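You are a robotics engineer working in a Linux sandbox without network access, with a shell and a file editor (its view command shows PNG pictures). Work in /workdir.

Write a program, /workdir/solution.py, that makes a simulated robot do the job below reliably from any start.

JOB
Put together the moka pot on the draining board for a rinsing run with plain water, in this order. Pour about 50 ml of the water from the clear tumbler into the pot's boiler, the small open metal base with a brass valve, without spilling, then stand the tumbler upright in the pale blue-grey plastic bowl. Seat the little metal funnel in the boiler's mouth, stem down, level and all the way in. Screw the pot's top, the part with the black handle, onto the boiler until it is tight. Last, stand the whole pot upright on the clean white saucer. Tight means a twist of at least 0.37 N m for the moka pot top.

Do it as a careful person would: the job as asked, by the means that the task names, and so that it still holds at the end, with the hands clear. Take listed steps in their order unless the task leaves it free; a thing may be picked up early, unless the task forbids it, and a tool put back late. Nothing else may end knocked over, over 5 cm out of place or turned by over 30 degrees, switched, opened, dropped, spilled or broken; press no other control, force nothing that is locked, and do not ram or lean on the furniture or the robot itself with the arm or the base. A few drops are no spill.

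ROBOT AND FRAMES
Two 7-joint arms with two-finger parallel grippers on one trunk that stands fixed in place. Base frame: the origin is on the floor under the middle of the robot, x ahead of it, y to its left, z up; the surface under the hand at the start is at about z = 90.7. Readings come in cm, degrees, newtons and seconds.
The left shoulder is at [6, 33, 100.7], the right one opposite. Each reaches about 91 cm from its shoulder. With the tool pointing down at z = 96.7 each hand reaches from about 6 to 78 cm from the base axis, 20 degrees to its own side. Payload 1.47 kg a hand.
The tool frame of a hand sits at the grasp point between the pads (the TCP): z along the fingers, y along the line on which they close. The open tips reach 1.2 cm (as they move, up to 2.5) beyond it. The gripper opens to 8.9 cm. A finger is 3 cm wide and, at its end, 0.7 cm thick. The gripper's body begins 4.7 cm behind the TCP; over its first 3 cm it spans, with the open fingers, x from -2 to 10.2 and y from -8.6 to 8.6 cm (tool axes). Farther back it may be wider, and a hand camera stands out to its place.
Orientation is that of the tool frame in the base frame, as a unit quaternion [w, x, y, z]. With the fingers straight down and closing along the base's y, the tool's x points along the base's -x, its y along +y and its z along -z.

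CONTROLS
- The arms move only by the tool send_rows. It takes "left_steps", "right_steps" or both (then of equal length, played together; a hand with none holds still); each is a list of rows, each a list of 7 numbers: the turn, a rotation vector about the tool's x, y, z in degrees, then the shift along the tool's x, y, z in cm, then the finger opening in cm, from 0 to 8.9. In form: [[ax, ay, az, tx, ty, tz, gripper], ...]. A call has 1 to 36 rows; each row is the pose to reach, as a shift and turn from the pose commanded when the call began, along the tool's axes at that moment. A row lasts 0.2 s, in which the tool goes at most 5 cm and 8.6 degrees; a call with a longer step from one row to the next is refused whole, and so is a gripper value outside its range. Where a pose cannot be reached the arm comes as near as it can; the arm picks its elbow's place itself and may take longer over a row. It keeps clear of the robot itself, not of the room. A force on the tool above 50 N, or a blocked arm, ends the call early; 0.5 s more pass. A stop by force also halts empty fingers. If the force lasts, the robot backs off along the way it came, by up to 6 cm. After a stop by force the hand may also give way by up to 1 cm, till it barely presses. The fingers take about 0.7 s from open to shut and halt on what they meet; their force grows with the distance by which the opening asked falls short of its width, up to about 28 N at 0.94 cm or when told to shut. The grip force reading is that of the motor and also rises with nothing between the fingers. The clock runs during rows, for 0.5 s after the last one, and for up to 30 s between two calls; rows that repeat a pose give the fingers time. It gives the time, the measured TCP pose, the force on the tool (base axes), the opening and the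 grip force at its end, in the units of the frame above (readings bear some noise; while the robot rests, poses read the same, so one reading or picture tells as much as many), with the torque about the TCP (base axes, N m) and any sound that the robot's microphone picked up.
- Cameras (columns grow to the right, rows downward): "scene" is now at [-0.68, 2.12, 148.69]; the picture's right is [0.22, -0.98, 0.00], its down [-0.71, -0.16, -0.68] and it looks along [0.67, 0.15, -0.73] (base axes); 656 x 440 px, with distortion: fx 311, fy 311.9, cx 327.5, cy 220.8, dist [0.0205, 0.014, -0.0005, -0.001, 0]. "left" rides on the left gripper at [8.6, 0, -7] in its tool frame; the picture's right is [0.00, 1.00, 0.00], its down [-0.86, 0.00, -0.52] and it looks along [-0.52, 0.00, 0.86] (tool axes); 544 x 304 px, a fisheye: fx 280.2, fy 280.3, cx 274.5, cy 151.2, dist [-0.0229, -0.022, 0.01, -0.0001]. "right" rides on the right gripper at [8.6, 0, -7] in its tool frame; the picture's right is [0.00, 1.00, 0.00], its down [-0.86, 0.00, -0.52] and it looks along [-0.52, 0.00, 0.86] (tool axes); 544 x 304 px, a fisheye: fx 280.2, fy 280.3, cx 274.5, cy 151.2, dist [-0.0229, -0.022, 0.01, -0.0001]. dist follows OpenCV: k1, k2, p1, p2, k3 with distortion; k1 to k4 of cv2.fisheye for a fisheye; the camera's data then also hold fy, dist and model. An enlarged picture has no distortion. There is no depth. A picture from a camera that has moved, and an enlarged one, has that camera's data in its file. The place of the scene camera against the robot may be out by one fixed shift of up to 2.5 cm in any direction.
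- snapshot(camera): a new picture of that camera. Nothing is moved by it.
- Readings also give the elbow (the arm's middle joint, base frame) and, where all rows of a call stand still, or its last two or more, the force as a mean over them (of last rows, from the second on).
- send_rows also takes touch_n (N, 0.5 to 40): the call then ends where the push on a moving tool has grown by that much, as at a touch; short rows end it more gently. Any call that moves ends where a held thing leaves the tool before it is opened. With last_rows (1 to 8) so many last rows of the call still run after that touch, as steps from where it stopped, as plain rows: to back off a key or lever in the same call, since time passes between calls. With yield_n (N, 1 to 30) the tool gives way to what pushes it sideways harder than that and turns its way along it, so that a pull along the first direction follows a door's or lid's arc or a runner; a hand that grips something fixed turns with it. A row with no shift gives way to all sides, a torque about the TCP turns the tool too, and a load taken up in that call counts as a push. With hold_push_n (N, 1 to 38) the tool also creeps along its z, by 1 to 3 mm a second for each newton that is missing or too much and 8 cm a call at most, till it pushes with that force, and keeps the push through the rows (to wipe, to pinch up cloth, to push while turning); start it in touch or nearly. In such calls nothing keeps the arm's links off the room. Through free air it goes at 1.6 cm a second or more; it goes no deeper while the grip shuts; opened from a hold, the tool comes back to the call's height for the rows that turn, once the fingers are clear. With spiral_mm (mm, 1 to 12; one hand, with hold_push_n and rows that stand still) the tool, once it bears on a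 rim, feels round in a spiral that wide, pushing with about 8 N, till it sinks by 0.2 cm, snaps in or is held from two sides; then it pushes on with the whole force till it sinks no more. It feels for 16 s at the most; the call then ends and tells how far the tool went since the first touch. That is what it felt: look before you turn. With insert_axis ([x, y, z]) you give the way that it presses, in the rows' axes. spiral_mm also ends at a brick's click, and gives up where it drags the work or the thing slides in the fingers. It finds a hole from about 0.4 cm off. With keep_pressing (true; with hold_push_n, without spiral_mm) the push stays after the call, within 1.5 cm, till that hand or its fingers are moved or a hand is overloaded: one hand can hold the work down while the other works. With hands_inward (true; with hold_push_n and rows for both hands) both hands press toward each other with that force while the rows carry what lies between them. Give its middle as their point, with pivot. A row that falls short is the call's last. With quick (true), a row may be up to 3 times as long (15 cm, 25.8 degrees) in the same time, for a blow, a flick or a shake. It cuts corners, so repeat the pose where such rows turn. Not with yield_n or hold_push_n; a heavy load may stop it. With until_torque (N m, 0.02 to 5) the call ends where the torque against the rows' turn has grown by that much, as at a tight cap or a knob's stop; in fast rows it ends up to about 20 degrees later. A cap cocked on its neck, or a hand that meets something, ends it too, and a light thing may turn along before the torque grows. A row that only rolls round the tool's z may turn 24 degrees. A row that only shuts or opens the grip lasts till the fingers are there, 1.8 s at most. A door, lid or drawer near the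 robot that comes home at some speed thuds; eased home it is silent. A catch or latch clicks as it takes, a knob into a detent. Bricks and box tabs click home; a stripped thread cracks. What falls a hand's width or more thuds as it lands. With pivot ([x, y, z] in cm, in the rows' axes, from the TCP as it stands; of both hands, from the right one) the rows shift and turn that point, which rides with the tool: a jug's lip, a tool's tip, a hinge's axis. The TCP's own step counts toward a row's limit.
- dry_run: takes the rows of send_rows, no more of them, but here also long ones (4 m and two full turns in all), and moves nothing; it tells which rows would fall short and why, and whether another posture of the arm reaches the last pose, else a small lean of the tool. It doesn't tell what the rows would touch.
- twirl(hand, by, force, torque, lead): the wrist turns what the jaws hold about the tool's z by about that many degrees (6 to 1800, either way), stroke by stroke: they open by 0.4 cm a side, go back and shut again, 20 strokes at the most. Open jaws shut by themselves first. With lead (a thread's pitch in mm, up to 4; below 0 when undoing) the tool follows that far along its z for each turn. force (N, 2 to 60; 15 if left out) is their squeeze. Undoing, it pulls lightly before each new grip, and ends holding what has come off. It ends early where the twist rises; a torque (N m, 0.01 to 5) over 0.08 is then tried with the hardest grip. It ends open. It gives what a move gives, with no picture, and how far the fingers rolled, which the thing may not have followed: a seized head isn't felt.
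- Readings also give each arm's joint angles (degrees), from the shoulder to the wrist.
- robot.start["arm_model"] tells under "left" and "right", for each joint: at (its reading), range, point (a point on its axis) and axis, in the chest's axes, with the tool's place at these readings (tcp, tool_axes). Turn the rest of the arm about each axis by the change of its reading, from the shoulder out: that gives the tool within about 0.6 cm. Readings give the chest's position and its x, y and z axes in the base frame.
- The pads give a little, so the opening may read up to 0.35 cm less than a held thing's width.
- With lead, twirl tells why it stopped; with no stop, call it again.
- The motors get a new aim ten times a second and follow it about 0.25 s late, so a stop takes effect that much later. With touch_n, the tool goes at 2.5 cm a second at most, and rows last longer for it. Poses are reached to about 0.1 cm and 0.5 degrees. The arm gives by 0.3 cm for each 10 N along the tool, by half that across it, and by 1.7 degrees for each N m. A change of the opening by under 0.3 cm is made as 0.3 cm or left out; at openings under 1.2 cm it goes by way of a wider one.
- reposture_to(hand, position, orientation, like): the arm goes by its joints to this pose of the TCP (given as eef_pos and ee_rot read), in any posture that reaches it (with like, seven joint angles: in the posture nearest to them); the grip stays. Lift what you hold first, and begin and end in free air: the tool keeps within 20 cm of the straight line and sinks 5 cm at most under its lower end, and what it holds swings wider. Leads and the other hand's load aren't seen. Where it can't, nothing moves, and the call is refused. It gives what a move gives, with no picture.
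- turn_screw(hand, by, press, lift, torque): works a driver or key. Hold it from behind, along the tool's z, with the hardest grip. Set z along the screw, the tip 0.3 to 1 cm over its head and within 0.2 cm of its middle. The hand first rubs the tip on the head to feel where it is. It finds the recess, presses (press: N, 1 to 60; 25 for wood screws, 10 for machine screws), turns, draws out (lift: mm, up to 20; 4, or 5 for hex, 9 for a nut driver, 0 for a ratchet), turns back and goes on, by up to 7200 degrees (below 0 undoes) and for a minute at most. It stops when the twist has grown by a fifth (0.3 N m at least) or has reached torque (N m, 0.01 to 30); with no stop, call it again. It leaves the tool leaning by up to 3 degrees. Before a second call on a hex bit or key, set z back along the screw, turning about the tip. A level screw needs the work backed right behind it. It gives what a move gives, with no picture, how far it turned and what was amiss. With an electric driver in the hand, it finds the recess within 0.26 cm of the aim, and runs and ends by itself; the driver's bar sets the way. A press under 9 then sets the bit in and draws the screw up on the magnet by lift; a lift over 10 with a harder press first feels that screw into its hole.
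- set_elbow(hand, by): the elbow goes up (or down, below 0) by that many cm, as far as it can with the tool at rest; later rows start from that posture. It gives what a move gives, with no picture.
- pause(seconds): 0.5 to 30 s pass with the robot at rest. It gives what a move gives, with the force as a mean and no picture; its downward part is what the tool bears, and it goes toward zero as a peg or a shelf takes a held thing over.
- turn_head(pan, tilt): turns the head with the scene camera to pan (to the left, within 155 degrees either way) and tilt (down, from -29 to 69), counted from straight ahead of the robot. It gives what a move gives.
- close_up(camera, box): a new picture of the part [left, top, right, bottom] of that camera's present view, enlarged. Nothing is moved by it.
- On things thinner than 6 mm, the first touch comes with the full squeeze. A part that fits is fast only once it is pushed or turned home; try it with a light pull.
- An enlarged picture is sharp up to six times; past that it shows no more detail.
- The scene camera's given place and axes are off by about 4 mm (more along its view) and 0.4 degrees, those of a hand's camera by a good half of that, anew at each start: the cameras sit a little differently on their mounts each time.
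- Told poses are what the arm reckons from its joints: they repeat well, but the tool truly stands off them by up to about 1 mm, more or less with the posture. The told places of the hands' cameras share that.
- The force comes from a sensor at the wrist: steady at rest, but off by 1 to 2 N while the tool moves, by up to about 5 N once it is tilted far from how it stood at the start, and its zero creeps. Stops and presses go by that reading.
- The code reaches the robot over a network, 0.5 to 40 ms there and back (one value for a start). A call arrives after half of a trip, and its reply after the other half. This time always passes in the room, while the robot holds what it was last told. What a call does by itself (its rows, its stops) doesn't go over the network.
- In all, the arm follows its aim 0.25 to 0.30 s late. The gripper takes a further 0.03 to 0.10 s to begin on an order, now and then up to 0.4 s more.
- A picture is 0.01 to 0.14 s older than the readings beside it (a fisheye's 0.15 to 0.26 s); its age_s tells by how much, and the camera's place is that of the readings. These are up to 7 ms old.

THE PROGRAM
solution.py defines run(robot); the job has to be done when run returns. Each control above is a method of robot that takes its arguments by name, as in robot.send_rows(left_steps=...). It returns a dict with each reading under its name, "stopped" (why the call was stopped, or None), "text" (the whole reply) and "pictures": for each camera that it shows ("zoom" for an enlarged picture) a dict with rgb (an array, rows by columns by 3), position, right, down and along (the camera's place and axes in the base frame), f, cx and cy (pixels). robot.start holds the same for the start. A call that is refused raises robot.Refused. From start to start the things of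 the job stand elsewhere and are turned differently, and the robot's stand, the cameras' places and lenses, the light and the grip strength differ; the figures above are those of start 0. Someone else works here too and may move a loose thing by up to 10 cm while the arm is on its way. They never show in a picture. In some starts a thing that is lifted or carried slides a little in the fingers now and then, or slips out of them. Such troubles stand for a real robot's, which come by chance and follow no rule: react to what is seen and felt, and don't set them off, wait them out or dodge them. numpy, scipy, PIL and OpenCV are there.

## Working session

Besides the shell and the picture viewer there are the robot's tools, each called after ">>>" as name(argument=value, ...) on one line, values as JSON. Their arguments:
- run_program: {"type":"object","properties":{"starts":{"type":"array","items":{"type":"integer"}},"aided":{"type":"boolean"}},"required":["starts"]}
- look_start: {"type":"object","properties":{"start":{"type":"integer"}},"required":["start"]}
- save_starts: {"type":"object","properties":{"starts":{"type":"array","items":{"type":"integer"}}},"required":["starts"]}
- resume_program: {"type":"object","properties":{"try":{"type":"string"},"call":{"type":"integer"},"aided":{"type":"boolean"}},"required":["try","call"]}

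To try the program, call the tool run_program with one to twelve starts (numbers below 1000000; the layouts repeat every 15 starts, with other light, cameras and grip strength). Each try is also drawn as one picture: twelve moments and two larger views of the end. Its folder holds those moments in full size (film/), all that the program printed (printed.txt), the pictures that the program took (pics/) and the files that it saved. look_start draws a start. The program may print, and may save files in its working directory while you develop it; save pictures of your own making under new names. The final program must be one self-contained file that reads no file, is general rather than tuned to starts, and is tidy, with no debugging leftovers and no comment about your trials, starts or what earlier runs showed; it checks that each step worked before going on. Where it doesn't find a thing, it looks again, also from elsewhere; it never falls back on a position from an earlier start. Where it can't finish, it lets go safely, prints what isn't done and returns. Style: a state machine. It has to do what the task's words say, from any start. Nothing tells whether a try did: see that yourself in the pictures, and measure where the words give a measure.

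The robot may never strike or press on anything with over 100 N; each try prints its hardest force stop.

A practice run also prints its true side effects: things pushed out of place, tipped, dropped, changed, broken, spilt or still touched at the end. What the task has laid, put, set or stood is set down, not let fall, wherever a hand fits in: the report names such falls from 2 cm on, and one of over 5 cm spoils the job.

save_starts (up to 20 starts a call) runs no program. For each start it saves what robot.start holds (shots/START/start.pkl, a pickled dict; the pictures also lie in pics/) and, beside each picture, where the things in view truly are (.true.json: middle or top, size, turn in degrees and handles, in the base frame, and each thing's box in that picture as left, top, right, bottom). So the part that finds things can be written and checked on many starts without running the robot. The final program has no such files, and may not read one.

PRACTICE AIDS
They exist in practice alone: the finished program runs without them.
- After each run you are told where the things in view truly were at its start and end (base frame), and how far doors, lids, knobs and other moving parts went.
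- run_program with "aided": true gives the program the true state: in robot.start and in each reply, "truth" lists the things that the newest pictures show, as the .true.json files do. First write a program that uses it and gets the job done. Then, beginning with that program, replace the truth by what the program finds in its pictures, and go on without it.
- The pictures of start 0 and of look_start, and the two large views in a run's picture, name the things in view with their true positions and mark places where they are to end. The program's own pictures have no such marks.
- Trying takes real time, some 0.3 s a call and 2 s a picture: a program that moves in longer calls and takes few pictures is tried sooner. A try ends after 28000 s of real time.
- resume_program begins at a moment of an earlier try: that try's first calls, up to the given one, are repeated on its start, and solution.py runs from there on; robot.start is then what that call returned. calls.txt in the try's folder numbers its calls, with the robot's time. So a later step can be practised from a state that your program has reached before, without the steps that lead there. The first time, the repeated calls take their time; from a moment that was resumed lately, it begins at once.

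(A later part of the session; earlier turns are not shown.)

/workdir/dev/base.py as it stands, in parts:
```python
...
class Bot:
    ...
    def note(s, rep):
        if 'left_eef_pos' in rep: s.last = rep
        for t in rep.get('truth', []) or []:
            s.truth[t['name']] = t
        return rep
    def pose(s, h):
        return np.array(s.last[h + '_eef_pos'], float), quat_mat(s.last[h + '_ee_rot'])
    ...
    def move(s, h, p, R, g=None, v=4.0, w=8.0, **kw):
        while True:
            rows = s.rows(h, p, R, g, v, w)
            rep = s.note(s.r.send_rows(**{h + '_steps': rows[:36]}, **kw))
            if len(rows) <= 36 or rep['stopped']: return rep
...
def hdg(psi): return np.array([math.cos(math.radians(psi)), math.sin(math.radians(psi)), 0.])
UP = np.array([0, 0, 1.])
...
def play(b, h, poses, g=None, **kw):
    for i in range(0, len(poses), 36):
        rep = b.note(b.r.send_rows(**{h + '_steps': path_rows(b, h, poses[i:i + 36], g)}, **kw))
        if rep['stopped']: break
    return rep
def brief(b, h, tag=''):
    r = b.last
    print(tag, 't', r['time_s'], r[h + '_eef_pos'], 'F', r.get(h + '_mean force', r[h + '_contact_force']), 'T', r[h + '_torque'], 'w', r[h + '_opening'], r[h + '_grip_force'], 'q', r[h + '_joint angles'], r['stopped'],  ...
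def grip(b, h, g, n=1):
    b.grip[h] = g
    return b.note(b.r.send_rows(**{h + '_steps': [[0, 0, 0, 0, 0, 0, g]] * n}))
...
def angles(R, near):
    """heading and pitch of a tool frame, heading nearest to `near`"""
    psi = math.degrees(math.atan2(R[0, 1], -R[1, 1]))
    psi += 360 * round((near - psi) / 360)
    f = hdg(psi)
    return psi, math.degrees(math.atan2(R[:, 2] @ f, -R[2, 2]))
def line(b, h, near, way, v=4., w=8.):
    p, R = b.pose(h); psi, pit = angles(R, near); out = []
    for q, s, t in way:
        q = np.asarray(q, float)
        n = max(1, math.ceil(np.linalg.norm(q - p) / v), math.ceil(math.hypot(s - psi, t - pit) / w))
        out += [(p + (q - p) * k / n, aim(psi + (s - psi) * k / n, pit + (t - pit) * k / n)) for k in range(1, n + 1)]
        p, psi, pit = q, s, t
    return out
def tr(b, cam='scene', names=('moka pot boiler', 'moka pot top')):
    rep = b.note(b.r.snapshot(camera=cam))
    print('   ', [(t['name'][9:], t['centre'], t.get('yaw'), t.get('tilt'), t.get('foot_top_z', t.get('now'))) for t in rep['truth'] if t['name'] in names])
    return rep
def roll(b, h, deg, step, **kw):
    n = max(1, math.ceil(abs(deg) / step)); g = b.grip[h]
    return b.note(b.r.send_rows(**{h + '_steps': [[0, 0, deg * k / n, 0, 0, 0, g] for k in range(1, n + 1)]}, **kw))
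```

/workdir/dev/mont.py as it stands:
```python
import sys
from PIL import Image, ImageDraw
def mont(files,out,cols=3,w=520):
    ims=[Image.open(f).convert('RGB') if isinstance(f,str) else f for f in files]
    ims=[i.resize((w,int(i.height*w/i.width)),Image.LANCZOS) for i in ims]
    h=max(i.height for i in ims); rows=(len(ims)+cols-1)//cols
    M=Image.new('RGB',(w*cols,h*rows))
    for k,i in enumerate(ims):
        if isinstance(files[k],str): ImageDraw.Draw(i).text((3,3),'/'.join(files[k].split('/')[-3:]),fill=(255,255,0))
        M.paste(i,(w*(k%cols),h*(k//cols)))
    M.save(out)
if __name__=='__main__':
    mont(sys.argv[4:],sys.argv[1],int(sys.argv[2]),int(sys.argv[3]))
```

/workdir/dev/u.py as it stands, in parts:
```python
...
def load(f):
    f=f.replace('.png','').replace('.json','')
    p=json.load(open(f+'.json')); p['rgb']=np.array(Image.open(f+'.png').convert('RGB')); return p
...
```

View /workdir/runs/012_start0/pics/167_scene.png

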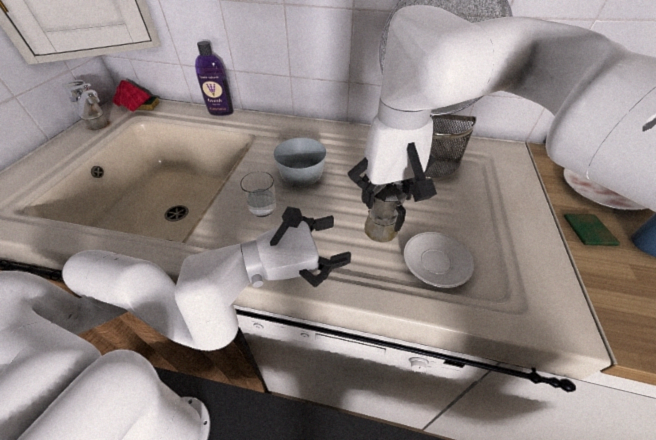

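```bash
cd /workdir; cat > dev/lay.py <<'EOF'
import json,glob,math,numpy as np
names={'tumbler':'tumbler','moka pot boiler':'boiler','moka pot funnel':'funnel','moka pot lid':'top','saucer':'saucer','small plastic bowl':'bowl','mesh basket':'basket'}
def layout(i):
    T={}
    for f in glob.glob('/workdir/shots/%d/pics/*.true.json'%i):
        for t in json.load(open(f))['things']:
            if t['name'] in names: T[names[t['name']]]=t['centre']
    return T
if __name__=='__main__':
    for i in range(15):
        T=layout(i); s='%2d '%i
        for n in ('tumbler','bowl','boiler','funnel','top','saucer','basket'):
            if n in T:
                x,y,_=T[n]; s+='%s(%4.1f,%5.1f) L%2.0f R%2.0f | '%(n[:3],x,y,math.hypot(x-6,y-33),math.hypot(x-6,y+33))
            else: s+=n[:3]+' '*20+' | '
        print(s)
EOF
python3 dev/lay.py
```

```text
 0 tum(54.1, 30.7) L48 R80 | bow                     | boi(42.8, 10.3) L43 R57 | fun(65.7,-11.3) L74 R64 | top(61.0,  3.1) L63 R66 | sau(45.9,-13.5) L61 R44 | bas                     | 
 1 tum(44.0, 34.7) L38 R78 | bow                     | boi(42.3, 15.7) L40 R61 | fun(40.0,  0.5) L47 R48 | top(56.0,  6.6) L57 R64 | sau(54.6,-17.0) L70 R51 | bas                     | 
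 2 tum(47.8, 34.3) L42 R79 | bow                     | boi(54.0, 17.6) L50 R70 | fun(39.3, 20.2) L36 R63 | top(56.0,  1.2) L59 R61 | sau(49.0,-21.3) L69 R45 | bas                     | 
 3 tum(46.5, 27.2) L41 R73 | bow                     | boi(42.3,  5.7) L45 R53 | fun(36.6, 18.7) L34 R60 | top(56.0,  1.0) L59 R60 | sau(44.6,-20.9) L66 R40 | bas                     | 
 4 tum(61.0, 25.6) L55 R80 | bow(55.8,  9.9) L55 R66 | boi(38.5,  7.7) L41 R52 | fun(36.6,-16.1) L58 R35 | top(56.0, -5.5) L63 R57 | sau(57.8,-29.6) L81 R52 | bas                     | 
 5 tum(56.9, 40.2) L51 R89 | bow                     | boi(42.5, 10.6) L43 R57 | fun(43.1,  0.9) L49 R50 | top(58.2, -1.9) L63 R61 | sau(57.8,-20.0) L74 R53 | bas                     | 
 6 tum(42.4, 22.0) L38 R66 | bow(67.3,  8.3) L66 R74 | boi(51.1,  7.9) L52 R61 | fun(45.9, -4.1) L54 R49 | top(61.0, -8.4) L69 R60 | sau(45.6,-22.8) L68 R41 | bas                     | 
 7 tum(40.8, 30.0) L35 R72 | bow                     | boi(39.3, 17.8) L37 R61 | fun(50.0, 11.6) L49 R63 | top(56.0,  1.9) L59 R61 | sau(46.1,-21.0) L67 R42 | bas                     | 
 8 tum(56.6, 11.4) L55 R67 | bow(61.1, 27.5) L55 R82 | boi(41.1,  8.7) L43 R55 | fun(44.9, 21.5) L41 R67 | top(56.0, -2.3) L61 R59 | sau(42.2, -7.2) L54 R44 | bas                     | 
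 9 tum(47.4, 27.7) L42 R73 | bow                     | boi(60.9, 13.2) L58 R72 | fun(49.3,  9.6) L49 R61 | top                     | sau(68.0,-22.3) L83 R63 | bas                     | 
10 tum(48.5, 17.0) L45 R66 | bow(68.1,  9.3) L66 R75 | boi(38.5,  5.3) L43 R50 | fun(39.4,-14.8) L58 R38 | top(50.7,-11.9) L63 R49 | sau(48.8,-28.6) L75 R43 | bas                     | 
11 tum(50.5, 38.6) L45 R84 | bow                     | boi(47.7, 12.9) L46 R62 | fun(42.0,  0.2) L49 R49 | top(61.0,  4.7) L62 R67 | sau(59.8,-17.7) L74 R56 | bas                     | 
12 tum(42.2, 30.9) L36 R73 | bow                     | boi(51.5,  8.3) L52 R61 | fun(49.4, -4.1) L57 R52 | top(58.2, -6.9) L66 R58 | sau(53.2,-25.6) L75 R48 | bas                     | 
13 tum(46.6, 25.6) L41 R71 | bow(61.9, 26.2) L56 R81 | boi(38.3, -4.6) L50 R43 | fun(56.7, -3.3) L62 R59 | top(52.6,-11.9) L65 R51 | sau(54.3,-30.9) L80 R48 | bas                     | 
14 tum(45.7, 26.8) L40 R72 | bow                     | boi(50.2,-14.3) L65 R48 | fun(53.0, 10.6) L52 R64 | top(61.0, -6.6) L68 R61 | sau(51.9,-29.6) L78 R46 | bas                     | 
```

```bash
cd /workdir; sed -i "s/'small plastic bowl':'bowl'/'small plastic bowl':'bowl','suds bowl':'bowl'/; s/T\[names\[t\['name'\]\]\]=t\['centre'\]/T[names[t['name']]]=t.get('centre',t.get('top'))/" dev/lay.py; python3 dev/lay.py | cut -c1-160; python3 - <<'EOF'
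import json,glob,collections
c=collections.Counter()
for f in glob.glob('/workdir/shots/*/pics/*.true.json'):
    for t in json.load(open(f))['things']: c[t['name']]+=1
print(c)
EOF
ls pics | head -40; python3 dev/mont.py /tmp/m.png 4 400 $(for i in 0 1 2 3 4 5 6 7 8 9 10 11 12 13 14; do echo shots/$i/pics/000_scene.png; done)
```

```text
 0 tum(54.1, 30.7) L48 R80 | bow                     | boi(42.8, 10.3) L43 R57 | fun(65.7,-11.3) L74 R64 | top(61.0,  3.1) L63 R66 | sau(45.9,-13.5) L61 R44 | b
 1 tum(44.0, 34.7) L38 R78 | bow                     | boi(42.3, 15.7) L40 R61 | fun(40.0,  0.5) L47 R48 | top(56.0,  6.6) L57 R64 | sau(54.6,-17.0) L70 R51 | b
 2 tum(47.8, 34.3) L42 R79 | bow                     | boi(54.0, 17.6) L50 R70 | fun(39.3, 20.2) L36 R63 | top(56.0,  1.2) L59 R61 | sau(49.0,-21.3) L69 R45 | b
 3 tum(46.5, 27.2) L41 R73 | bow                     | boi(42.3,  5.7) L45 R53 | fun(36.6, 18.7) L34 R60 | top(56.0,  1.0) L59 R60 | sau(44.6,-20.9) L66 R40 | b
 4 tum(61.0, 25.6) L55 R80 | bow(55.8,  9.9) L55 R66 | boi(38.5,  7.7) L41 R52 | fun(36.6,-16.1) L58 R35 | top(56.0, -5.5) L63 R57 | sau(57.8,-29.6) L81 R52 | b
 5 tum(56.9, 40.2) L51 R89 | bow                     | boi(42.5, 10.6) L43 R57 | fun(43.1,  0.9) L49 R50 | top(58.2, -1.9) L63 R61 | sau(57.8,-20.0) L74 R53 | b
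 6 tum(42.4, 22.0) L38 R66 | bow(67.3,  8.3) L66 R74 | boi(51.1,  7.9) L52 R61 | fun(45.9, -4.1) L54 R49 | top(61.0, -8.4) L69 R60 | sau(45.6,-22.8) L68 R41 | b
 7 tum(40.8, 30.0) L35 R72 | bow                     | boi(39.3, 17.8) L37 R61 | fun(50.0, 11.6) L49 R63 | top(56.0,  1.9) L59 R61 | sau(46.1,-21.0) L67 R42 | b
 8 tum(56.6, 11.4) L55 R67 | bow(61.1, 27.5) L55 R82 | boi(41.1,  8.7) L43 R55 | fun(44.9, 21.5) L41 R67 | top(56.0, -2.3) L61 R59 | sau(42.2, -7.2) L54 R44 | b
 9 tum(47.4, 27.7) L42 R73 | bow                     | boi(60.9, 13.2) L58 R72 | fun(49.3,  9.6) L49 R61 | top                     | sau(68.0,-22.3) L83 R63 | b
10 tum(48.5, 17.0) L45 R66 | bow(68.1,  9.3) L66 R75 | boi(38.5,  5.3) L43 R50 | fun(39.4,-14.8) L58 R38 | top(50.7,-11.9) L63 R49 | sau(48.8,-28.6) L75 R43 | b
11 tum(50.5, 38.6) L45 R84 | bow                     | boi(47.7, 12.9) L46 R62 | fun(42.0,  0.2) L49 R49 | top(61.0,  4.7) L62 R67 | sau(59.8,-17.7) L74 R56 | b
12 tum(42.2, 30.9) L36 R73 | bow                     | boi(51.5,  8.3) L52 R61 | fun(49.4, -4.1) L57 R52 | top(58.2, -6.9) L66 R58 | sau(53.2,-25.6) L75 R48 | b
13 tum(46.6, 25.6) L41 R71 | bow(61.9, 26.2) L56 R81 | boi(38.3, -4.6) L50 R43 | fun(56.7, -3.3) L62 R59 | top(52.6,-11.9) L65 R51 | sau(54.3,-30.9) L80 R48 | b
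14 tum(45.7, 26.8) L40 R72 | bow                     | boi(50.2,-14.3) L65 R48 | fun(53.0, 10.6) L52 R64 | top(61.0, -6.6) L68 R61 | sau(51.9,-29.6) L78 R46 | b
Counter({'tumbler': 45, 'moka pot boiler': 45, 'moka pot funnel': 45, 'moka boiler': 45, 'saucer': 45, 'moka pot lid': 42, 'moka pot top': 42, 'thirteenth curtain ring': 30, 'twelfth curtain ring': 21, 'small plastic bowl': 15, 'eleventh curtain ring': 15, 'suds bowl': 6})
```

View /tmp/m.png

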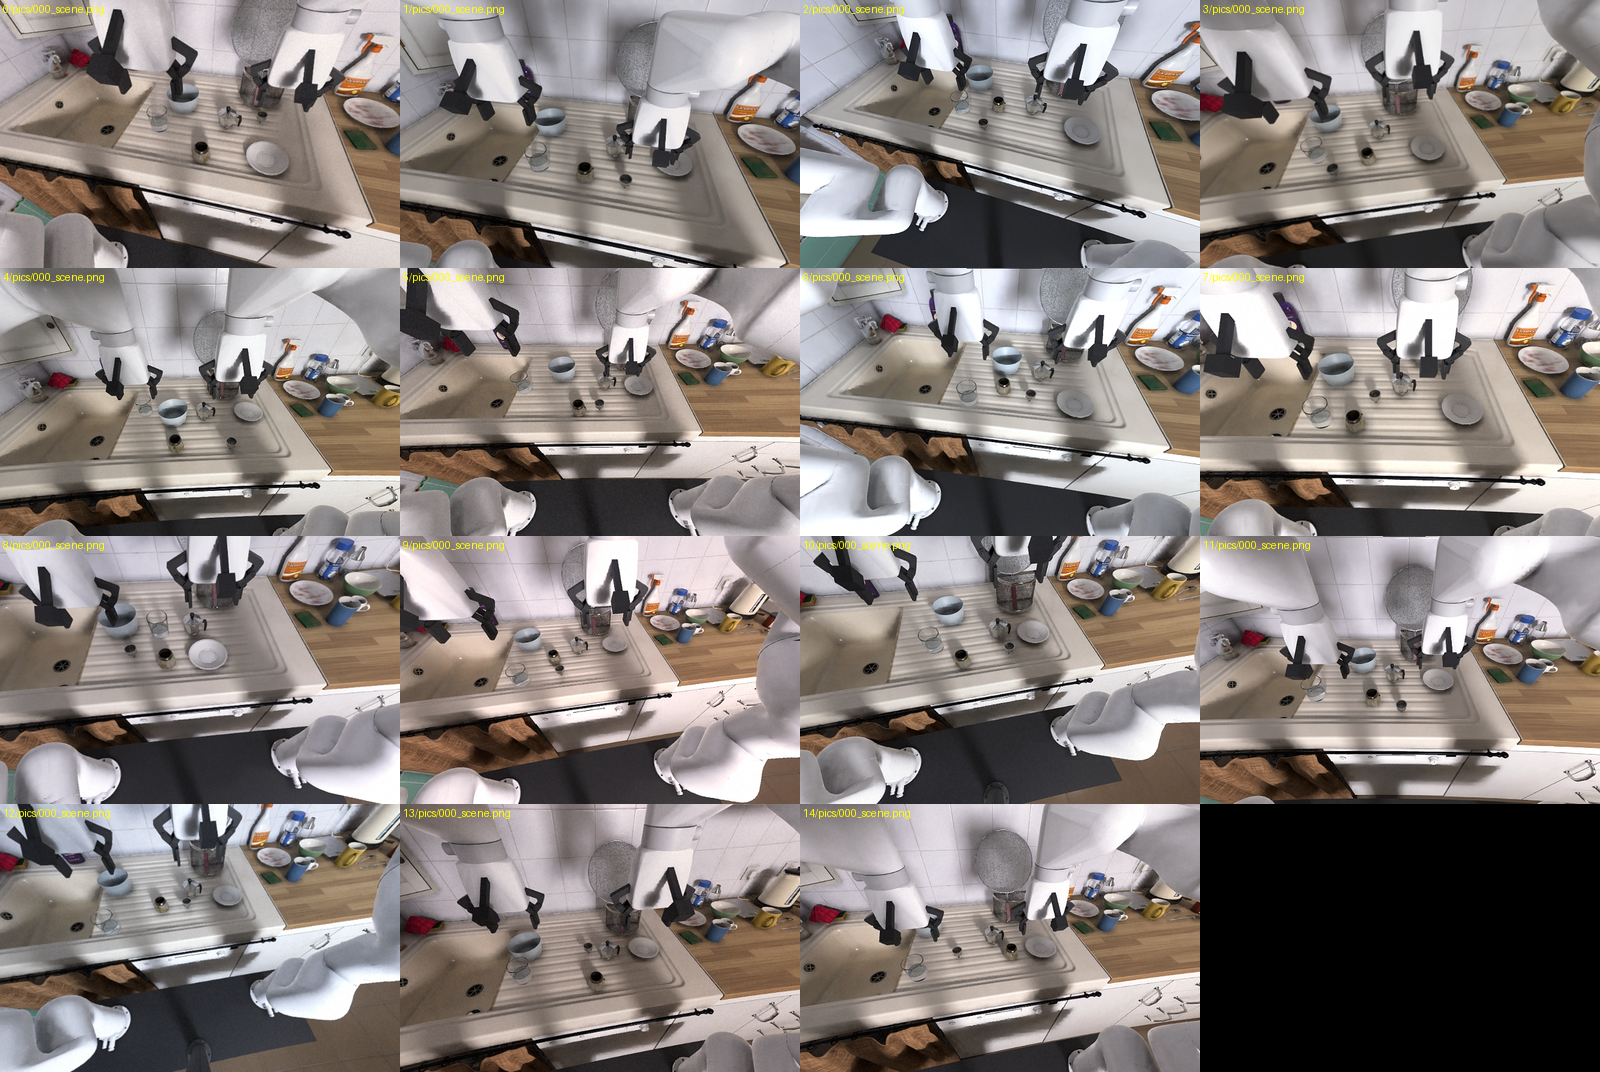

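```bash
cd /workdir; cat > dev/e9.py <<'EOF'
def run(robot):
    rep = robot.pause(seconds=.5); robot.start.update(rep)
    b = Bot(robot); h = 'right'
    grip(b, h, 8.9, 2); brief(b, h, 'open')
    p, R = b.pose(h); psi, _ = angles(R, 0); print('psi', psi)
    grip(b, h, 8.9, 2); brief(b, h, 'open')
    play(b, h, line(b, h, psi, [(p + 4 * UP, psi, 0)])); brief(b, h, 'up')
    play(b, h, line(b, h, psi, [(p + 4 * UP, psi + 150, 0)])); brief(b, h, 'up'); psi += 150
    p = np.array([43.7, 10.2, 101.1]); psi += 30
    play(b, h, line(b, h, psi, [(p + 4 * UP, psi, 0), (p, psi, 0)], v=1)); grip(b, h, 0, 3); brief(b, h, 'gripped')
    L = 'left'; pl, Rl = b.pose(L)
    play(b, L, line(b, L, 470, [([32, 35, 120], 470, -30), ([32, 35, 120], 310, 0)])); brief(b, L)
    H = 17
    P = np.array([48, 0, 101.1 + H])
    play(b, h, line(b, h, psi, [(p + 9 * UP, psi, 0), (P, psi, 0)], v=2)); b.note(robot.pause(seconds=1)); brief(b, h, 'lifted'); tr(b)
    zf = 90.5 + H
    s = 310; g = np.array([48, 0, zf + 1.3]) - hdg(s) * .8
    play(b, L, line(b, L, 310, [(g - hdg(s) * 10 + 10 * UP, s, 45), (g - hdg(s) * 10, s, 90)])); brief(b, L); tr(b, L); tr(b)
    play(b, L, line(b, L, 310, [(g, s, 90)], v=1), touch_n=4); brief(b, L); tr(b, L); tr(b)
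    grip(b, L, 0, 3); b.note(robot.pause(seconds=1)); brief(b, L); brief(b, h); tr(b, L)
    for i in range(14):
        rep = roll(b, h, 4, 1); b.note(robot.pause(seconds=.5)); r = b.last
        print('turn %d' % (4 * i + 4), r['right_mean force'], r['right_torque'], r['right_opening'], 'L', r['left_mean force'], r['left_torque'], r['left_opening'], np.round(angles(b.pose(h)[1], psi), 1), [k + str(v) for k, v in r.items() if 'sound' in k])
        tr(b, L)
        if abs(b.last['right_torque'][2]) > .7: break
EOF
cat dev/base.py dev/e9.py > solution.py
```

```text
(no output)
```

>>> resume_program(try="runs/011_start0", call=119, aided=true)

```text
start 0: the program ran to its end; ended at 182 s after 41 calls; force stops 0; side effects: moka boiler is still touched; moka top is still touched; picture: runs/013_start0/film.png
truly, at the start (base frame, cm): tumbler middle [54.1, 30.7, 95.0], turned -146.0 degrees; moka pot boiler middle [42.8, 10.3, 93.3], turned 144.0 degrees; moka pot funnel middle [65.7, -11.3, 93.2], turned -2.0 degrees; moka boiler top [42.8, 10.2, 90.9], turned 144.0 degrees; saucer middle [45.9, -13.5, 91.7], turned -151.0 degrees; moka pot lid middle [61.0, 3.1, 98.3], turned to -0.0 degrees (shut 0.0, open 110.0); moka pot top middle [61.0, 1.8, 94.0], turned -90.0 degrees
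truly, at the end (base frame, cm): tumbler middle [54.1, 30.7, 95.0], turned -146.0 degrees; moka pot boiler middle [48.1, 0.0, 110.3], turned 149.0 degrees; suds bowl top [70.3, 24.6, 90.8], turned 112.0 degrees; moka boiler top [48.1, 0.0, 107.9], turned 149.0 degrees; saucer middle [45.9, -13.5, 91.7], turned -151.0 degrees; moka pot lid middle [48.0, 0.1, 119.8], turned to -0.0 degrees (shut 0.0, open 110.0); moka pot top middle [46.8, -0.1, 115.5], turned -175.0 degrees; small plastic bowl middle [70.3, 24.6, 94.2], turned 112.0 degrees; mesh basket middle [80.0, -10.9, 98.3], turned -90.0 degrees; dishwasher start key middle [30.4, 13.7, 73.5], slid to -0.0 (shut 0.0, open 0.2); dishwasher programme dial middle [29.7, -13.7, 72.9], turned to 0.0 degrees (shut 0.0, open 180.0); splatter screen middle [87.6, -8.7, 112.4], turned -90.0 degrees
truly, parts that move: moka pot lid turns from 0 (shut) to 110 (open) degrees: -0 at the start, -0 to -0 on the way, -0 at the end; thirteenth curtain ring slides from 0 (shut) to 552 (open) mm: -0 at the start, -0 to -0 on the way, -0 at the end; twelfth curtain ring slides from 0 (shut) to 509 (open) mm: 0 at the start, 0 to 0 on the way, 0 at the end; dishwasher power key slides from 0 (shut) to 2 (open) mm: -0 at the start, -0 to -0 on the way, -0 at the end; dishwasher start key slides from 0 (shut) to 2 (open) mm: -0 at the start, -0 to -0 on the way, -0 at the end; eleventh curtain ring slides from 0 (shut) to 471 (open) mm: -0 at the start, -0 to -0 on the way, -0 at the end; tenth curtain ring slides from 0 (shut) to 397 (open) mm: -0 at the start, -0 to -0 on the way, -0 at the end; dishwasher programme dial turns from 0 (shut) to 180 (open) degrees: 0 at the start, 0 to 0 on the way, 0 at the end
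t 162.9 [47.59, 0.72, 108.75] F [-0.7, 0.3, -0.4] T [-0.04, -0.05, 0.03] w 8.88 0.1 q [131.3, -64.1, -80.4, 153.5, 6.9, -56.0, -67.1] None []
    [('boiler', [48.0, 0.0, 110.2], 153.0, 1, [107.4, 113.0]), ('top', [47.0, -0.6, 115.5], -148.0, 1, [112.0, 119.0])]
    [('boiler', [48.0, 0.0, 110.2], 153.0, 1, [107.4, 113.0]), ('top', [47.0, -0.6, 115.5], -148.0, 1, [112.0, 119.0])]
 t 165.8 [47.56, 0.73, 108.74] F [-0.91, 0.55, -0.31] T [-0.06, -0.14, 0.02] w 6.84 27.4 q [131.2, -64.1, -80.4, 153.5, 6.9, -56.0, -67.0] None []
 t 165.8 [48.01, 0.08, 118.08] F [0.21, -0.31, -2.35] T [0.04, 0.07, -0.01] w 7.04 28.4 q [41.2, 19.7, -4.5, 55.5, 1.5, 105.0, -172.6] None []
    [('boiler', [48.2, 0.0, 110.2], 153.0, 1, [107.4, 113.1]), ('top', [47.0, -0.6, 115.5], -148.0, 1, [112.0, 119.0])]
turn 4 [-0.47, -0.63, -2.96] [0.07, 0.02, 0.23] 7.04 L [-0.35, 1.08, -0.08] [-0.15, -0.08, -0.21] 6.84 [2.064e+02 2.000e-01] []
    [('boiler', [48.2, 0.0, 110.3], 152.0, 1, [107.4, 113.1]), ('top', [47.0, -0.5, 115.5], -152.0, 1, [112.0, 119.0])]
turn 8 [-0.79, -0.64, -2.37] [-0.01, -0.14, 0.4] 7.04 L [-0.22, 1.06, -0.36] [-0.11, 0.04, -0.35] 6.84 [2.025e+02 2.000e-01] []
    [('boiler', [48.2, 0.0, 110.3], 152.0, 1, [107.4, 113.1]), ('top', [47.0, -0.4, 115.5], -155.0, 1, [112.0, 119.0])]
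turn 12 [-0.94, -0.89, -3.48] [0.04, -0.03, 0.46] 7.04 L [-0.03, 1.01, 0.63] [-0.16, 0.0, -0.43] 6.84 [198.4   0.3] []
    [('boiler', [48.1, 0.0, 110.3], 152.0, 1, [107.4, 113.1]), ('top', [46.9, -0.4, 115.5], -160.0, 1, [112.0, 119.1])]
turn 16 [-0.88, -0.45, -3.53] [0.06, -0.13, 0.61] 7.04 L [-0.05, 0.48, 0.57] [-0.13, 0.1, -0.55] 6.84 [1.948e+02 1.000e-01] []
    [('boiler', [48.1, 0.0, 110.3], 152.0, 1, [107.4, 113.1]), ('top', [46.9, -0.3, 115.5], -163.0, 1, [112.0, 119.1])]
turn 20 [-1.02, -0.96, -2.65] [0.02, 0.01, 0.64] 7.04 L [0.07, 1.09, -0.07] [-0.16, -0.04, -0.57] 6.84 [1.909e+02 1.000e-01] []
    [('boiler', [48.1, 0.0, 110.3], 151.0, 1, [107.4, 113.1]), ('top', [46.9, -0.2, 115.5], -167.0, 1, [111.9, 119.0])]
turn 24 [-0.99, -1.03, -3.69] [0.06, -0.13, 0.68] 7.04 L [0.05, 1.12, 0.76] [-0.17, 0.12, -0.64] 6.84 [186.7   0. ] []
    [('boiler', [48.1, 0.0, 110.3], 151.0, 1, [107.4, 113.1]), ('top', [46.9, -0.1, 115.5], -171.0, 1, [112.0, 119.1])]
turn 28 [-0.64, 1.0, -3.02] [0.14, 0.02, 0.77] 7.04 L [-0.14, -0.84, 0.17] [-0.06, -0.08, -0.75] 6.84 [183.    0.2] []
    [('boiler', [48.1, 0.0, 110.3], 149.0, 1, [107.5, 113.1]), ('top', [46.8, -0.1, 115.5], -175.0, 1, [112.0, 119.0])]
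```

```bash
cd /workdir; head -12 runs/013_start0/printed.txt | cut -c1-300; ls runs/013_start0/pics; cd runs/013_start0/pics; python3 ../../../dev/mont.py /tmp/m.png 2 700 $(ls *left.png | head -3) $(ls *scene.png | tail -1)
```

```text
open t 134.6 [43.86, 10.24, 100.63] F [-0.05, 0.0, 0.13] T [0.04, -0.03, 0.0] w 8.84 0.1 q [69.2, 20.7, -24.8, 85.8, 7.7, 74.9, 13.7] None []
psi 30.262301635880252
open t 135.5 [43.86, 10.24, 100.63] F [-0.06, -0.17, -0.01] T [0.03, -0.01, 0.01] w 8.84 0.1 q [69.2, 20.7, -24.8, 85.8, 7.7, 74.9, 13.7] None []
up t 136.4 [43.54, 10.34, 103.41] F [-0.4, 0.1, 0.0] T [0.01, -0.06, 0.01] w 8.84 0.1 q [67.4, 21.1, -24.1, 80.3, 9.8, 80.8, 12.9] None []
up t 140.8 [43.83, 10.2, 104.64] F [-0.6, -0.1, 0.1] T [0.03, -0.08, 0.03] w 8.84 0.1 q [52.4, 19.6, -4.5, 78.7, 1.4, 81.6, -132.4] None []
gripped t 144.4 [43.7, 10.21, 101.14] F [-0.12, 0.05, 0.16] T [0.14, 0.02, 0.0] w 7.04 28.1 q [48.4, 19.4, 0.5, 84.7, 0.0, 76.1, -161.1] None []
 t 150.4 [31.97, 34.99, 119.95] F [-0.3, 0.3, 0.0] T [-0.02, -0.05, 0.01] w 8.88 0.1 q [19.2, -36.0, -12.6, 108.5, -7.7, 106.9, -43.3] None []
lifted t 154.8 [48.0, 0.06, 118.08] F [-0.24, -0.14, -2.6] T [0.05, -0.02, -0.01] w 7.04 27.3 q [41.2, 19.7, -4.5, 55.5, 1.5, 105.0, -172.7] None []
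    [('boiler', [48.0, 0.0, 110.3], 153.0, 1, [107.5, 113.1]), ('top', [47.0, -0.6, 115.5], -148.0, 1, [112.0, 119.0])]
 t 158.4 [40.96, 8.19, 108.95] F [-1.0, 0.6, -0.7] T [-0.08, -0.08, 0.05] w 8.88 0.1 q [106.8, -69.0, -66.8, 172.1, 10.7, -51.2, -67.1] None []
    [('boiler', [48.1, 0.0, 110.2], 153.0, 1, [107.4, 113.0]), ('top', [47.0, -0.6, 115.5], -148.0, 1, [112.0, 119.0])]
    [('boiler', [48.1, 0.0, 110.2], 153.0, 1, [107.4, 113.0]), ('top', [47.0, -0.6, 115.5], -148.0, 1, [112.0, 119.0])]
143_zoom.json
143_zoom.png
156_scene.json
156_scene.png
158_left.json
158_left.png
159_scene.json
159_scene.png
161_left.json
161_left.png
162_scene.json
162_scene.png
165_left.json
165_left.png
168_left.json
168_left.png
171_left.json
171_left.png
175_left.json
175_left.png
178_left.json
178_left.png
181_left.json
181_left.png
184_left.json
184_left.png
188_left.json
188_left.png
```

View /tmp/m.png

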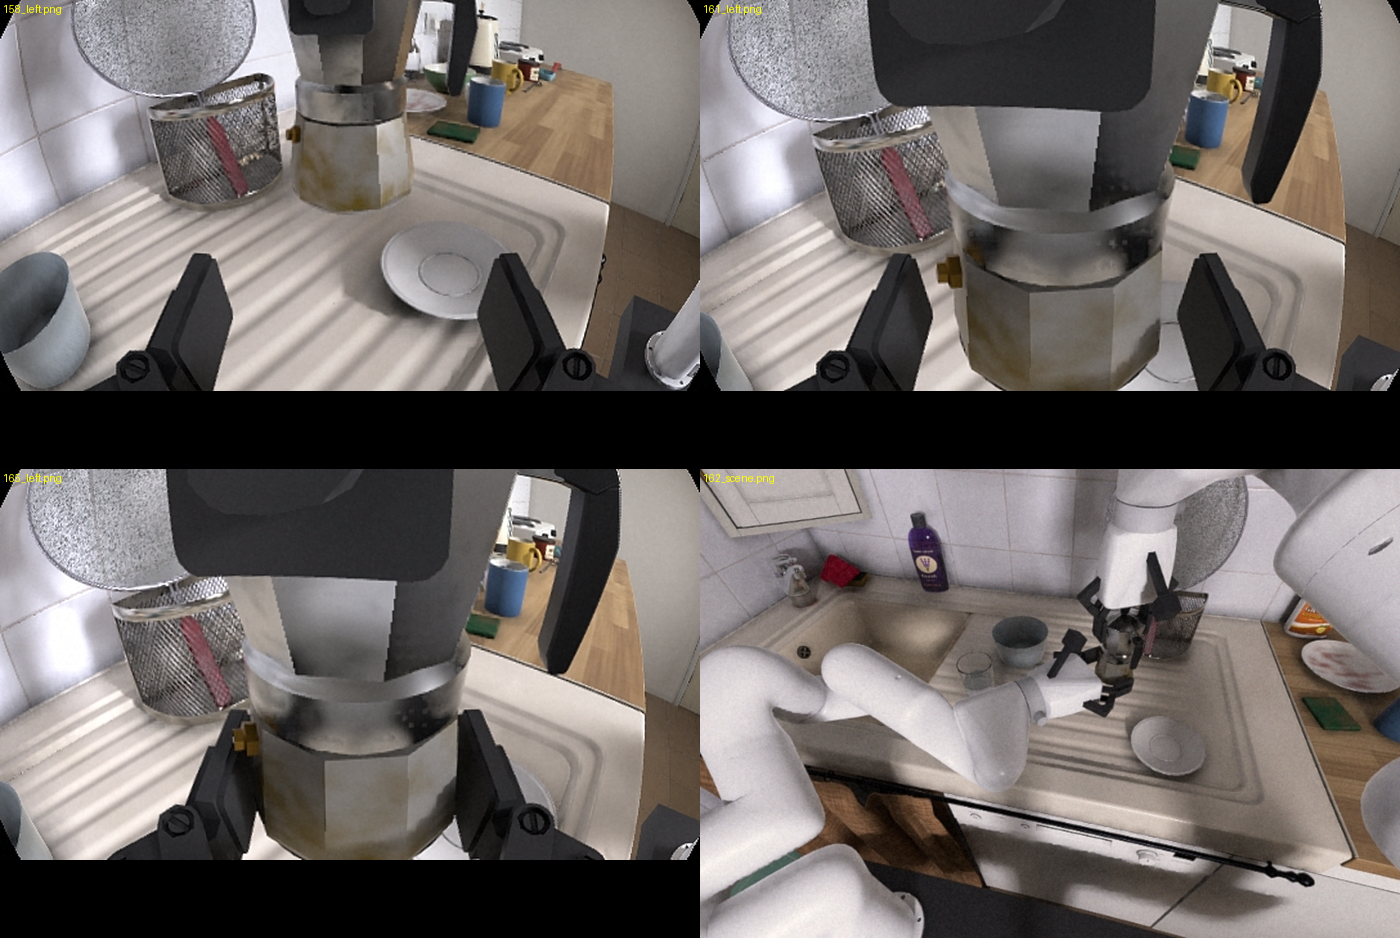

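```bash
cd /workdir; df -h . | tail -1; cat > /tmp/k.py <<'EOF'
import pickle,numpy as np,math
from scipy.spatial.transform import Rotation as Rot
m=pickle.load(open('shots/0/start.pkl','rb'))['arm_model']['right']
P=np.array(m['point']);A=np.array(m['axis']);at=np.array(m['at'])
def fk(q):
    R=np.eye(3);t=np.zeros(3);pts=[]
    for i in range(7):
        pts.append(R@P[i]+t)
        Ri=Rot.from_rotvec(A[i]/np.linalg.norm(A[i])*math.radians(q[i]-at[i])).as_matrix()
        t=t+R@(P[i]-Ri@P[i]);R=R@Ri
    return np.array(pts),R@np.array(m['tcp'])+t
for q4 in (-3,0,5,10,15,20,25,30,40,181):
    q=at.copy();q[3]=q4;p,t=fk(q);print(q4,np.linalg.norm(p[4]-p[0]))
print(P[6]-P[5],np.array(m['tcp'])-P[6])
def ret(th,floor=1.2,w=.23):
    h=np.linspace(floor,9.2,400);r=3.5+.05*h-w;x=r[-1]-(9.2-h)/math.tan(math.radians(th))
    c=np.clip(-x/r,-1,1)
    x=np.clip((r[-1]-(9.2-h)/math.tan(math.radians(th)))/r,-1,1)
    return np.trapezoid(r*r*(np.arccos(x)-x*np.sqrt(1-x*x)),h)
for th in (20,30,40,45,50,55,59.5,65,70,73,80,85): print(th,round(ret(th),1))
EOF
python3 /tmp/k.py; grep -h -i -E "ml|water" runs/0*/printed.txt | head; cat dev/e6.py
```

```text
/dev/vda        252G  1.6G   80G   2% /
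-3 63.248459356258095
0 63.60482196844317
5 64.10249201272491
10 64.47900899467007
15 64.73364102729975
20 64.86589334728937
25 64.87550904372003
30 64.76246943895949
40 64.16954059479725
181 13.391807027618901
[ 6.12  4.52 -9.69] [ 2.000e-02 -1.000e-02 -1.498e+01]
20 255.8
30 223.3
40 184.9
45 162.0
50 135.5
55 108.1
59.5 85.2
65 60.4
70 40.9
73 30.6
80 11.0
85 1.8
def run(robot):
    b = Bot(robot)
    T = dict(b.truth)
    b.move('right', [30, -30, 122], tool(0))
    tu = np.array(T['tumbler']['centre']); bo = np.array(T['moka pot boiler']['centre'])
    foot = T['tumbler']['foot_top_z'][0]; bo[2] = 96.02; bo[1] = 10.25
    P = 60; H0 = 3.6; U0 = -1.3
    gpsi = 300
    g = np.array([tu[0], tu[1], foot + H0]) + hdg(gpsi) * U0
    b.move('left', g + [0, 0, 22], aim(270, 0))
    R = aim(gpsi, P)
    pre = g - hdg(gpsi) * 7
    b.move('left', pre + [0, 0, 14], R)
    b.move('left', pre, R, v=2)
    b.move('left', g, R, v=1, touch_n=4)
    grip(b, 'left', 0, 3)
    b.move('left', g + [0, 0, 12], R, v=1.5)
    b.note(robot.pause(seconds=2)); brief(b, 'left', 'lifted')
    Ro = tool(55, 52); cp = bo - hdg(55) * 25; cp[2] = 98.5; po = cp - Ro @ CAM_AT
    b.move('right', po + [0, 0, 10], Ro); b.move('right', po, Ro)
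    lip_t = aim(0, P).T @ np.array([3.96 - U0, 0, 9.2 - H0])
    def pose(th, h, psi=320, off=0.):
        R = aim(psi, P - th)
        return bo + hdg(psi) * off + UP * h - R @ lip_t, R
    b.move('left', *pose(0, 13, 270), v=2, w=5)
    b.move('left', *pose(40, 10, 270), v=2, w=3)
    b.move('left', *pose(40, 10), v=2, w=3)
    b.move('left', *pose(45, 4), v=1, w=3); brief(b, 'left', 'ready')
    pour(b, pose, bo)
def pour(b, pose, bo):
    robot = b.r
    def hh(th): return 0.5 + 2.5 / math.tan(math.radians(th + 3))
    play(b, 'left', [pose(t, hh(t)) for t in np.arange(46, 57.1, 1)]); brief(b, 'left', 'tilt')
    cam = Cam(robot.snapshot(camera='right')['pictures']['right']); cx, cy = cam.project(bo)
    box = [cx - 60, cy - 60, cx + 60, cy + 60]
    zbox(b, 'right', box)
    play(b, 'left', [pose(t, hh(t)) for t in np.arange(58, 63.1, 1)]); brief(b, 'left', 'tilt')
    for i in range(6):
        zbox(b, 'right', box); time.sleep(.3)
    play(b, 'left', [pose(t, hh(t)) for t in np.arange(65, 71.1, 2)]); brief(b, 'left', 'tilt')
    for i in range(5):
        zbox(b, 'right', box); time.sleep(.3)
    play(b, 'left', [pose(t, hh(t)) for t in np.arange(67, 45, -4)]); brief(b, 'left', 'tilt')
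```

```bash
mkdir -p /workdir/dev/src; cd /workdir/dev/src; cat > 10_motion.py <<'EOF'
import math
from dataclasses import dataclass, replace

import cv2
import numpy as np
from scipy.optimize import brentq, least_squares
from scipy.spatial.transform import Rotation

UP = np.array([0.0, 0.0, 1.0])
BOARD = 90.55
WIDE = 8.9

# Radius and height of the room that each thing takes up.
SIZE = {'tumbler': (3.96, 9.2), 'bowl': (7.4, 7.6), 'boiler': (3.7, 5.5),
        'funnel': (2.35, 5.1), 'top': (4.0, 10.25), 'saucer': (7.5, 2.0), 'pot': (4.0, 14.85)}


class Trouble(Exception):
    """A step did not work out; the state machine decides how to go on."""


# ---------------------------------------------------------------- geometry

def heading(degrees):
    return np.array([math.cos(math.radians(degrees)), math.sin(math.radians(degrees)), 0.0])


def bearing(vector):
    return math.degrees(math.atan2(vector[1], vector[0]))


def wrap(degrees):
    return (degrees + 180.0) % 360.0 - 180.0


def spin(vector_degrees):
    return Rotation.from_rotvec(np.radians(vector_degrees)).as_matrix()


def apart(a, b):
    return math.hypot(a[0] - b[0], a[1] - b[1])


FLIP = np.diag([1.0, -1.0, -1.0])


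@dataclass(frozen=True)
class Pose:
    """A tool pose: its x heads to psi, its fingers lean that way by pitch and to the left by side."""
    at: np.ndarray
    psi: float
    pitch: float = 0.0
    side: float = 0.0

    @classmethod
    def of(cls, at, axes, near):
        _, _, z, w = Rotation.from_matrix(axes @ FLIP).as_quat()
        psi = near + wrap(math.degrees(2 * math.atan2(z, w)) - near)
        swing = Rotation.from_matrix(spin(-psi * UP) @ axes @ FLIP).as_rotvec(degrees=True)
        return cls(np.array(at, float), psi, -swing[1], swing[0])

    @property
    def axes(self):
        return spin(self.psi * UP) @ spin([self.side, -self.pitch, 0.0]) @ FLIP

    def shifted(self, by):
        return replace(self, at=self.at + by)

    def raised_to(self, z):
        return self.shifted(max(0.0, z - self.at[2]) * UP)

    def placing(self, point, where):
        """The pose of this attitude that brings a point of the tool frame to a place."""
        return replace(self, at=where - self.axes @ point)

    def toward(self, other, share):
        return Pose(*(a + (b - a) * share for a, b in zip(vars(self).values(), vars(other).values())))


def steps(start, goals, stride, turn=7.5, eased=False):
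    """Poses from start through the goals, at most stride cm and turn degrees apart."""
    poses = []
    for goal in goals:
        angle = math.hypot(goal.psi - start.psi, goal.pitch - start.pitch, goal.side - start.side)
        count = max(np.linalg.norm(goal.at - start.at) / stride, angle / turn)
        count = max(1, math.ceil(count * (math.pi / 2 if eased else 1)))
        shares = np.arange(1, count + 1) / count
        if eased:
            shares = (1 - np.cos(math.pi * shares)) / 2
        poses += [start.toward(goal, share) for share in shares]
        start = goal
    return poses


@dataclass
class Thing:
    """Where a thing stands: the middle of its foot and, for the pot's top, its handle's heading."""
    name: str
    foot: np.ndarray
    handle: float = None

    def columns(self):
        """Upright cylinders (x, y, radius, top z) that hold the thing."""
        radius, height = SIZE[self.name]
        columns = [(*self.foot[:2], radius, self.foot[2] + height)]
        if self.handle is not None:
            columns.append((*(self.foot + 5.2 * heading(self.handle))[:2], 1.2, self.foot[2] + height - 2.9))
        return columns


@dataclass
class Load:
    """A held thing: its foot and its upward axis in the tool frame."""
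    name: str
    foot: np.ndarray
    axis: np.ndarray

    def balls(self):
        radius, height = SIZE[self.name]
        radius += 2.3 * (self.name in ('top', 'pot'))
        across = np.cross(self.axis, [0.0, 1.0, 0.0])
        ring = [radius * (math.cos(a) * across + math.sin(a) * np.cross(self.axis, across))
                for a in np.linspace(0, 2 * math.pi, 12, endpoint=False)]
        return [(*(self.foot + self.axis * h + r), 0.0) for h in (0, height / 2, height) for r in ring]


def hand_balls(opening):
    """Balls (x, y, z, radius) in the tool frame that hold the hand, its camera and the wrist."""
    balls = [(0.35, 0, -7.1, 2.5), (0, 0, -15, 5.0), (0, 0, -20, 5.0), (-4.2, 0, -9.0, 1.9),
             (-4.2, 0, -10.8, 1.9), (9.05, 0, -8, 2.3), (5.5, 0, -11, 1.8), (-7.6, 0, -24.7, 5.2)]
    for side in (-1, 1):
        finger = side * (opening / 2 + 0.35)
        balls += [(x, finger, z, 0.6) for x in (-1.0, 1.0) for z in (-0.6, 1.3)]
        balls += [(0, side * (opening / 2 + 1.2), -3, 1.5), (0, side * (opening / 4 + 4.6), -6, 1.6),
                  (0.35, side * 3, -7.1, 2.5), (0, side * 2, -10.5, 3.3), (-5.4, side * 5.4, -24.7, 5.2)]
    return balls


def clearance(poses, balls, things):
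    """The least gap between balls that ride on the tool through these poses and the things."""
    columns = np.array([column for thing in things for column in thing.columns()])
    if not len(columns):
        return 99.0
    balls = np.array(balls, float)
    points = np.stack([pose.at + balls[:, :3] @ pose.axes.T for pose in poses])[:, :, None]
    beside = np.linalg.norm(points[..., :2] - columns[:, :2], axis=-1) - columns[:, 2]
    above = points[..., 2] - columns[:, 3]
    gap = np.hypot(np.maximum(beside, 0), np.maximum(above, 0)) + np.minimum(np.maximum(beside, above), 0)
    return float((gap - balls[:, 3, None]).min())


# ---------------------------------------------------------------- arms

class Link:
    """Passes calls to the robot and keeps its newest readings."""

    def __init__(self, robot):
        self.robot = robot
        self.readings = robot.start

    def __call__(self, control, **arguments):
        try:
            reply = getattr(self.robot, control)(**arguments)
        except self.robot.Refused as refusal:
            raise Trouble(f'{control} was refused: {refusal}') from refusal
        if 'left_eef_pos' in reply:
            self.readings = reply
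        return reply


class Arm:
    WRIST_BACK, WRIST_OFF = 24.7, 7.6
    LONGEST, SHORTEST = 64.0, 22.0
    ROLL = 162.0

    def __init__(self, link, side):
        self.link, self.side = link, side
        self.sign = 1 if side == 'left' else -1
        start = link.readings
        self.shoulder = (np.array(start['chest position'])
                         + np.array(start['arm_model'][side]['point'][0]) @ np.array(start['chest axes']))
        self.asked = WIDE
        self.load = None

    def reading(self, name):
        return self.link.readings[f'{self.side}_{name}']

    @property
    def pose(self):
        at, (w, x, y, z) = self.reading('eef_pos'), self.reading('ee_rot')
        near = self.outward(at) + self.sign * self.reading('joint angles')[6]
        return Pose.of(at, Rotation.from_quat([x, y, z, w]).as_matrix(), near)

    def outward(self, at):
        return bearing(np.asarray(at) - self.shoulder)

    def balls(self, opening=None):
        return hand_balls(opening or self.reading('opening')) + (self.load.balls() if self.load else [])

    def stretch(self, pose):
        """How far the wrist has to be from the shoulder."""
        along = pose.axes[:, 2]
        way = pose.at - self.WRIST_BACK * along - self.shoulder
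        axial = way @ along
        return math.hypot(axial, np.linalg.norm(way - axial * along) - self.WRIST_OFF)

    def reaches(self, *poses):
        return all(self.SHORTEST <= self.stretch(pose) <= self.LONGEST
                   and abs(pose.psi - self.outward(pose.at)) <= self.ROLL + 1 for pose in poses)

    def leaned(self, pose):
        """The pose, leaning outward as far as it must to come within reach."""
        axis = np.cross(heading(self.outward(pose.at)), UP)

        def lean(degrees):
            return Pose.of(pose.at, spin(degrees * axis) @ pose.axes, pose.psi)

        if self.stretch(pose) <= self.LONGEST:
            return pose
        if self.stretch(lean(35)) > self.LONGEST:
            return lean(35)
        return lean(brentq(lambda degrees: self.stretch(lean(degrees)) - self.LONGEST, 0, 35, xtol=0.01))

    def rows(self, poses):
        start = self.pose
        back = start.axes.T
        return [[*Rotation.from_matrix(back @ pose.axes).as_rotvec(degrees=True).tolist(),
                 *(back @ (pose.at - start.at)).tolist(), self.asked] for pose in poses]

    def send(self, rows, **options):
        """Plays rows; returns why they were stopped, or None."""
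        return self.link('send_rows', **{self.side + '_steps': rows}, **options)['stopped']

    def follow(self, poses, **options):
        for first in range(0, len(poses), 36):
            stopped = self.send(self.rows(poses[first:first + 36]), **options)
            if stopped:
                return stopped
        return None

    def route(self, goals, stride, eased=False):
        """Steps through the goals that lean where they must and keep within a row's limits."""
        start = self.pose
        turn = 5.0 if eased else 7.5
        return steps(start, [self.leaned(pose) for pose in steps(start, goals, stride, turn, eased)], 4.8, 8.3)

    def move(self, *goals, stride=4.0, eased=False):
        """Goes through free air to the last goal and makes sure that it has arrived."""
        goal = self.leaned(goals[-1])
        stopped = self.follow(self.route(goals, stride, eased))
        for _ in range(2):
            now = self.pose
            off = np.linalg.norm(now.at - goal.at)
            if stopped or off > 3:
                break
            if off < 0.08 and math.hypot(now.psi - goal.psi, now.pitch - goal.pitch, now.side - goal.side) < 0.45:
                return
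            stopped = self.follow(steps(now, [goal], 1.0))
        if stopped or np.linalg.norm(self.pose.at - goal.at) > 0.5:
            raise Trouble(f'the {self.side} hand did not get where it was going ({stopped or "out of reach"})')

    def feel(self, goal, stride, touch):
        """Goes toward the goal till it touches something; returns how far short it stayed."""
        stopped = self.follow(self.route([goal], stride), touch_n=touch)
        return float(np.linalg.norm(self.pose.at - goal.at)) if stopped else 0.0

    def grip(self, opening):
        """Sets the fingers and returns the opening that they came to."""
        self.asked = float(opening)
        self.send([[0, 0, 0, 0, 0, 0, self.asked]] * 3)
        return self.reading('opening')

    def borne(self):
        """The downward force on the tool, at rest."""
        return -self.link('pause', seconds=1.0)[f'{self.side}_mean force'][2]

    def take_up(self, thing):
        """Notes a thing that stands between the fingers as held."""
        pose = self.pose
        foot = pose.axes.T @ (thing.foot - pose.at)
        foot[1] = 0.0
        self.load = Load(thing.name, foot, pose.axes.T @ UP)
EOF
cat > 30_water.py <<'EOF'


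# ---------------------------------------------------------------- water

FLOOR = 1.2


def bore(height):
    """The tumbler's inner radius at a height above its foot."""
    return 3.27 + 0.05 * height


def volume_at(level):
    heights = np.linspace(FLOOR, level, 20)
    return float(np.mean(math.pi * bore(heights) ** 2) * (level - FLOOR))


def kept_at(tilt):
    """The volume that the tumbler holds below its lip at a tilt."""
    top = SIZE['tumbler'][1]
    heights = np.linspace(FLOOR, top, 200)
    radii = bore(heights)
    chord = np.clip((bore(top) - (top - heights) / math.tan(math.radians(tilt))) / radii, -1, 1)
    return float(np.mean(radii ** 2 * (np.arccos(chord) - chord * np.sqrt(1 - chord ** 2))) * (top - FLOOR))


def tilt_keeping(volume):
    return brentq(lambda tilt: kept_at(tilt) - np.clip(volume, 2, 280), 5, 89)
EOF
```

```text
(no output)
```

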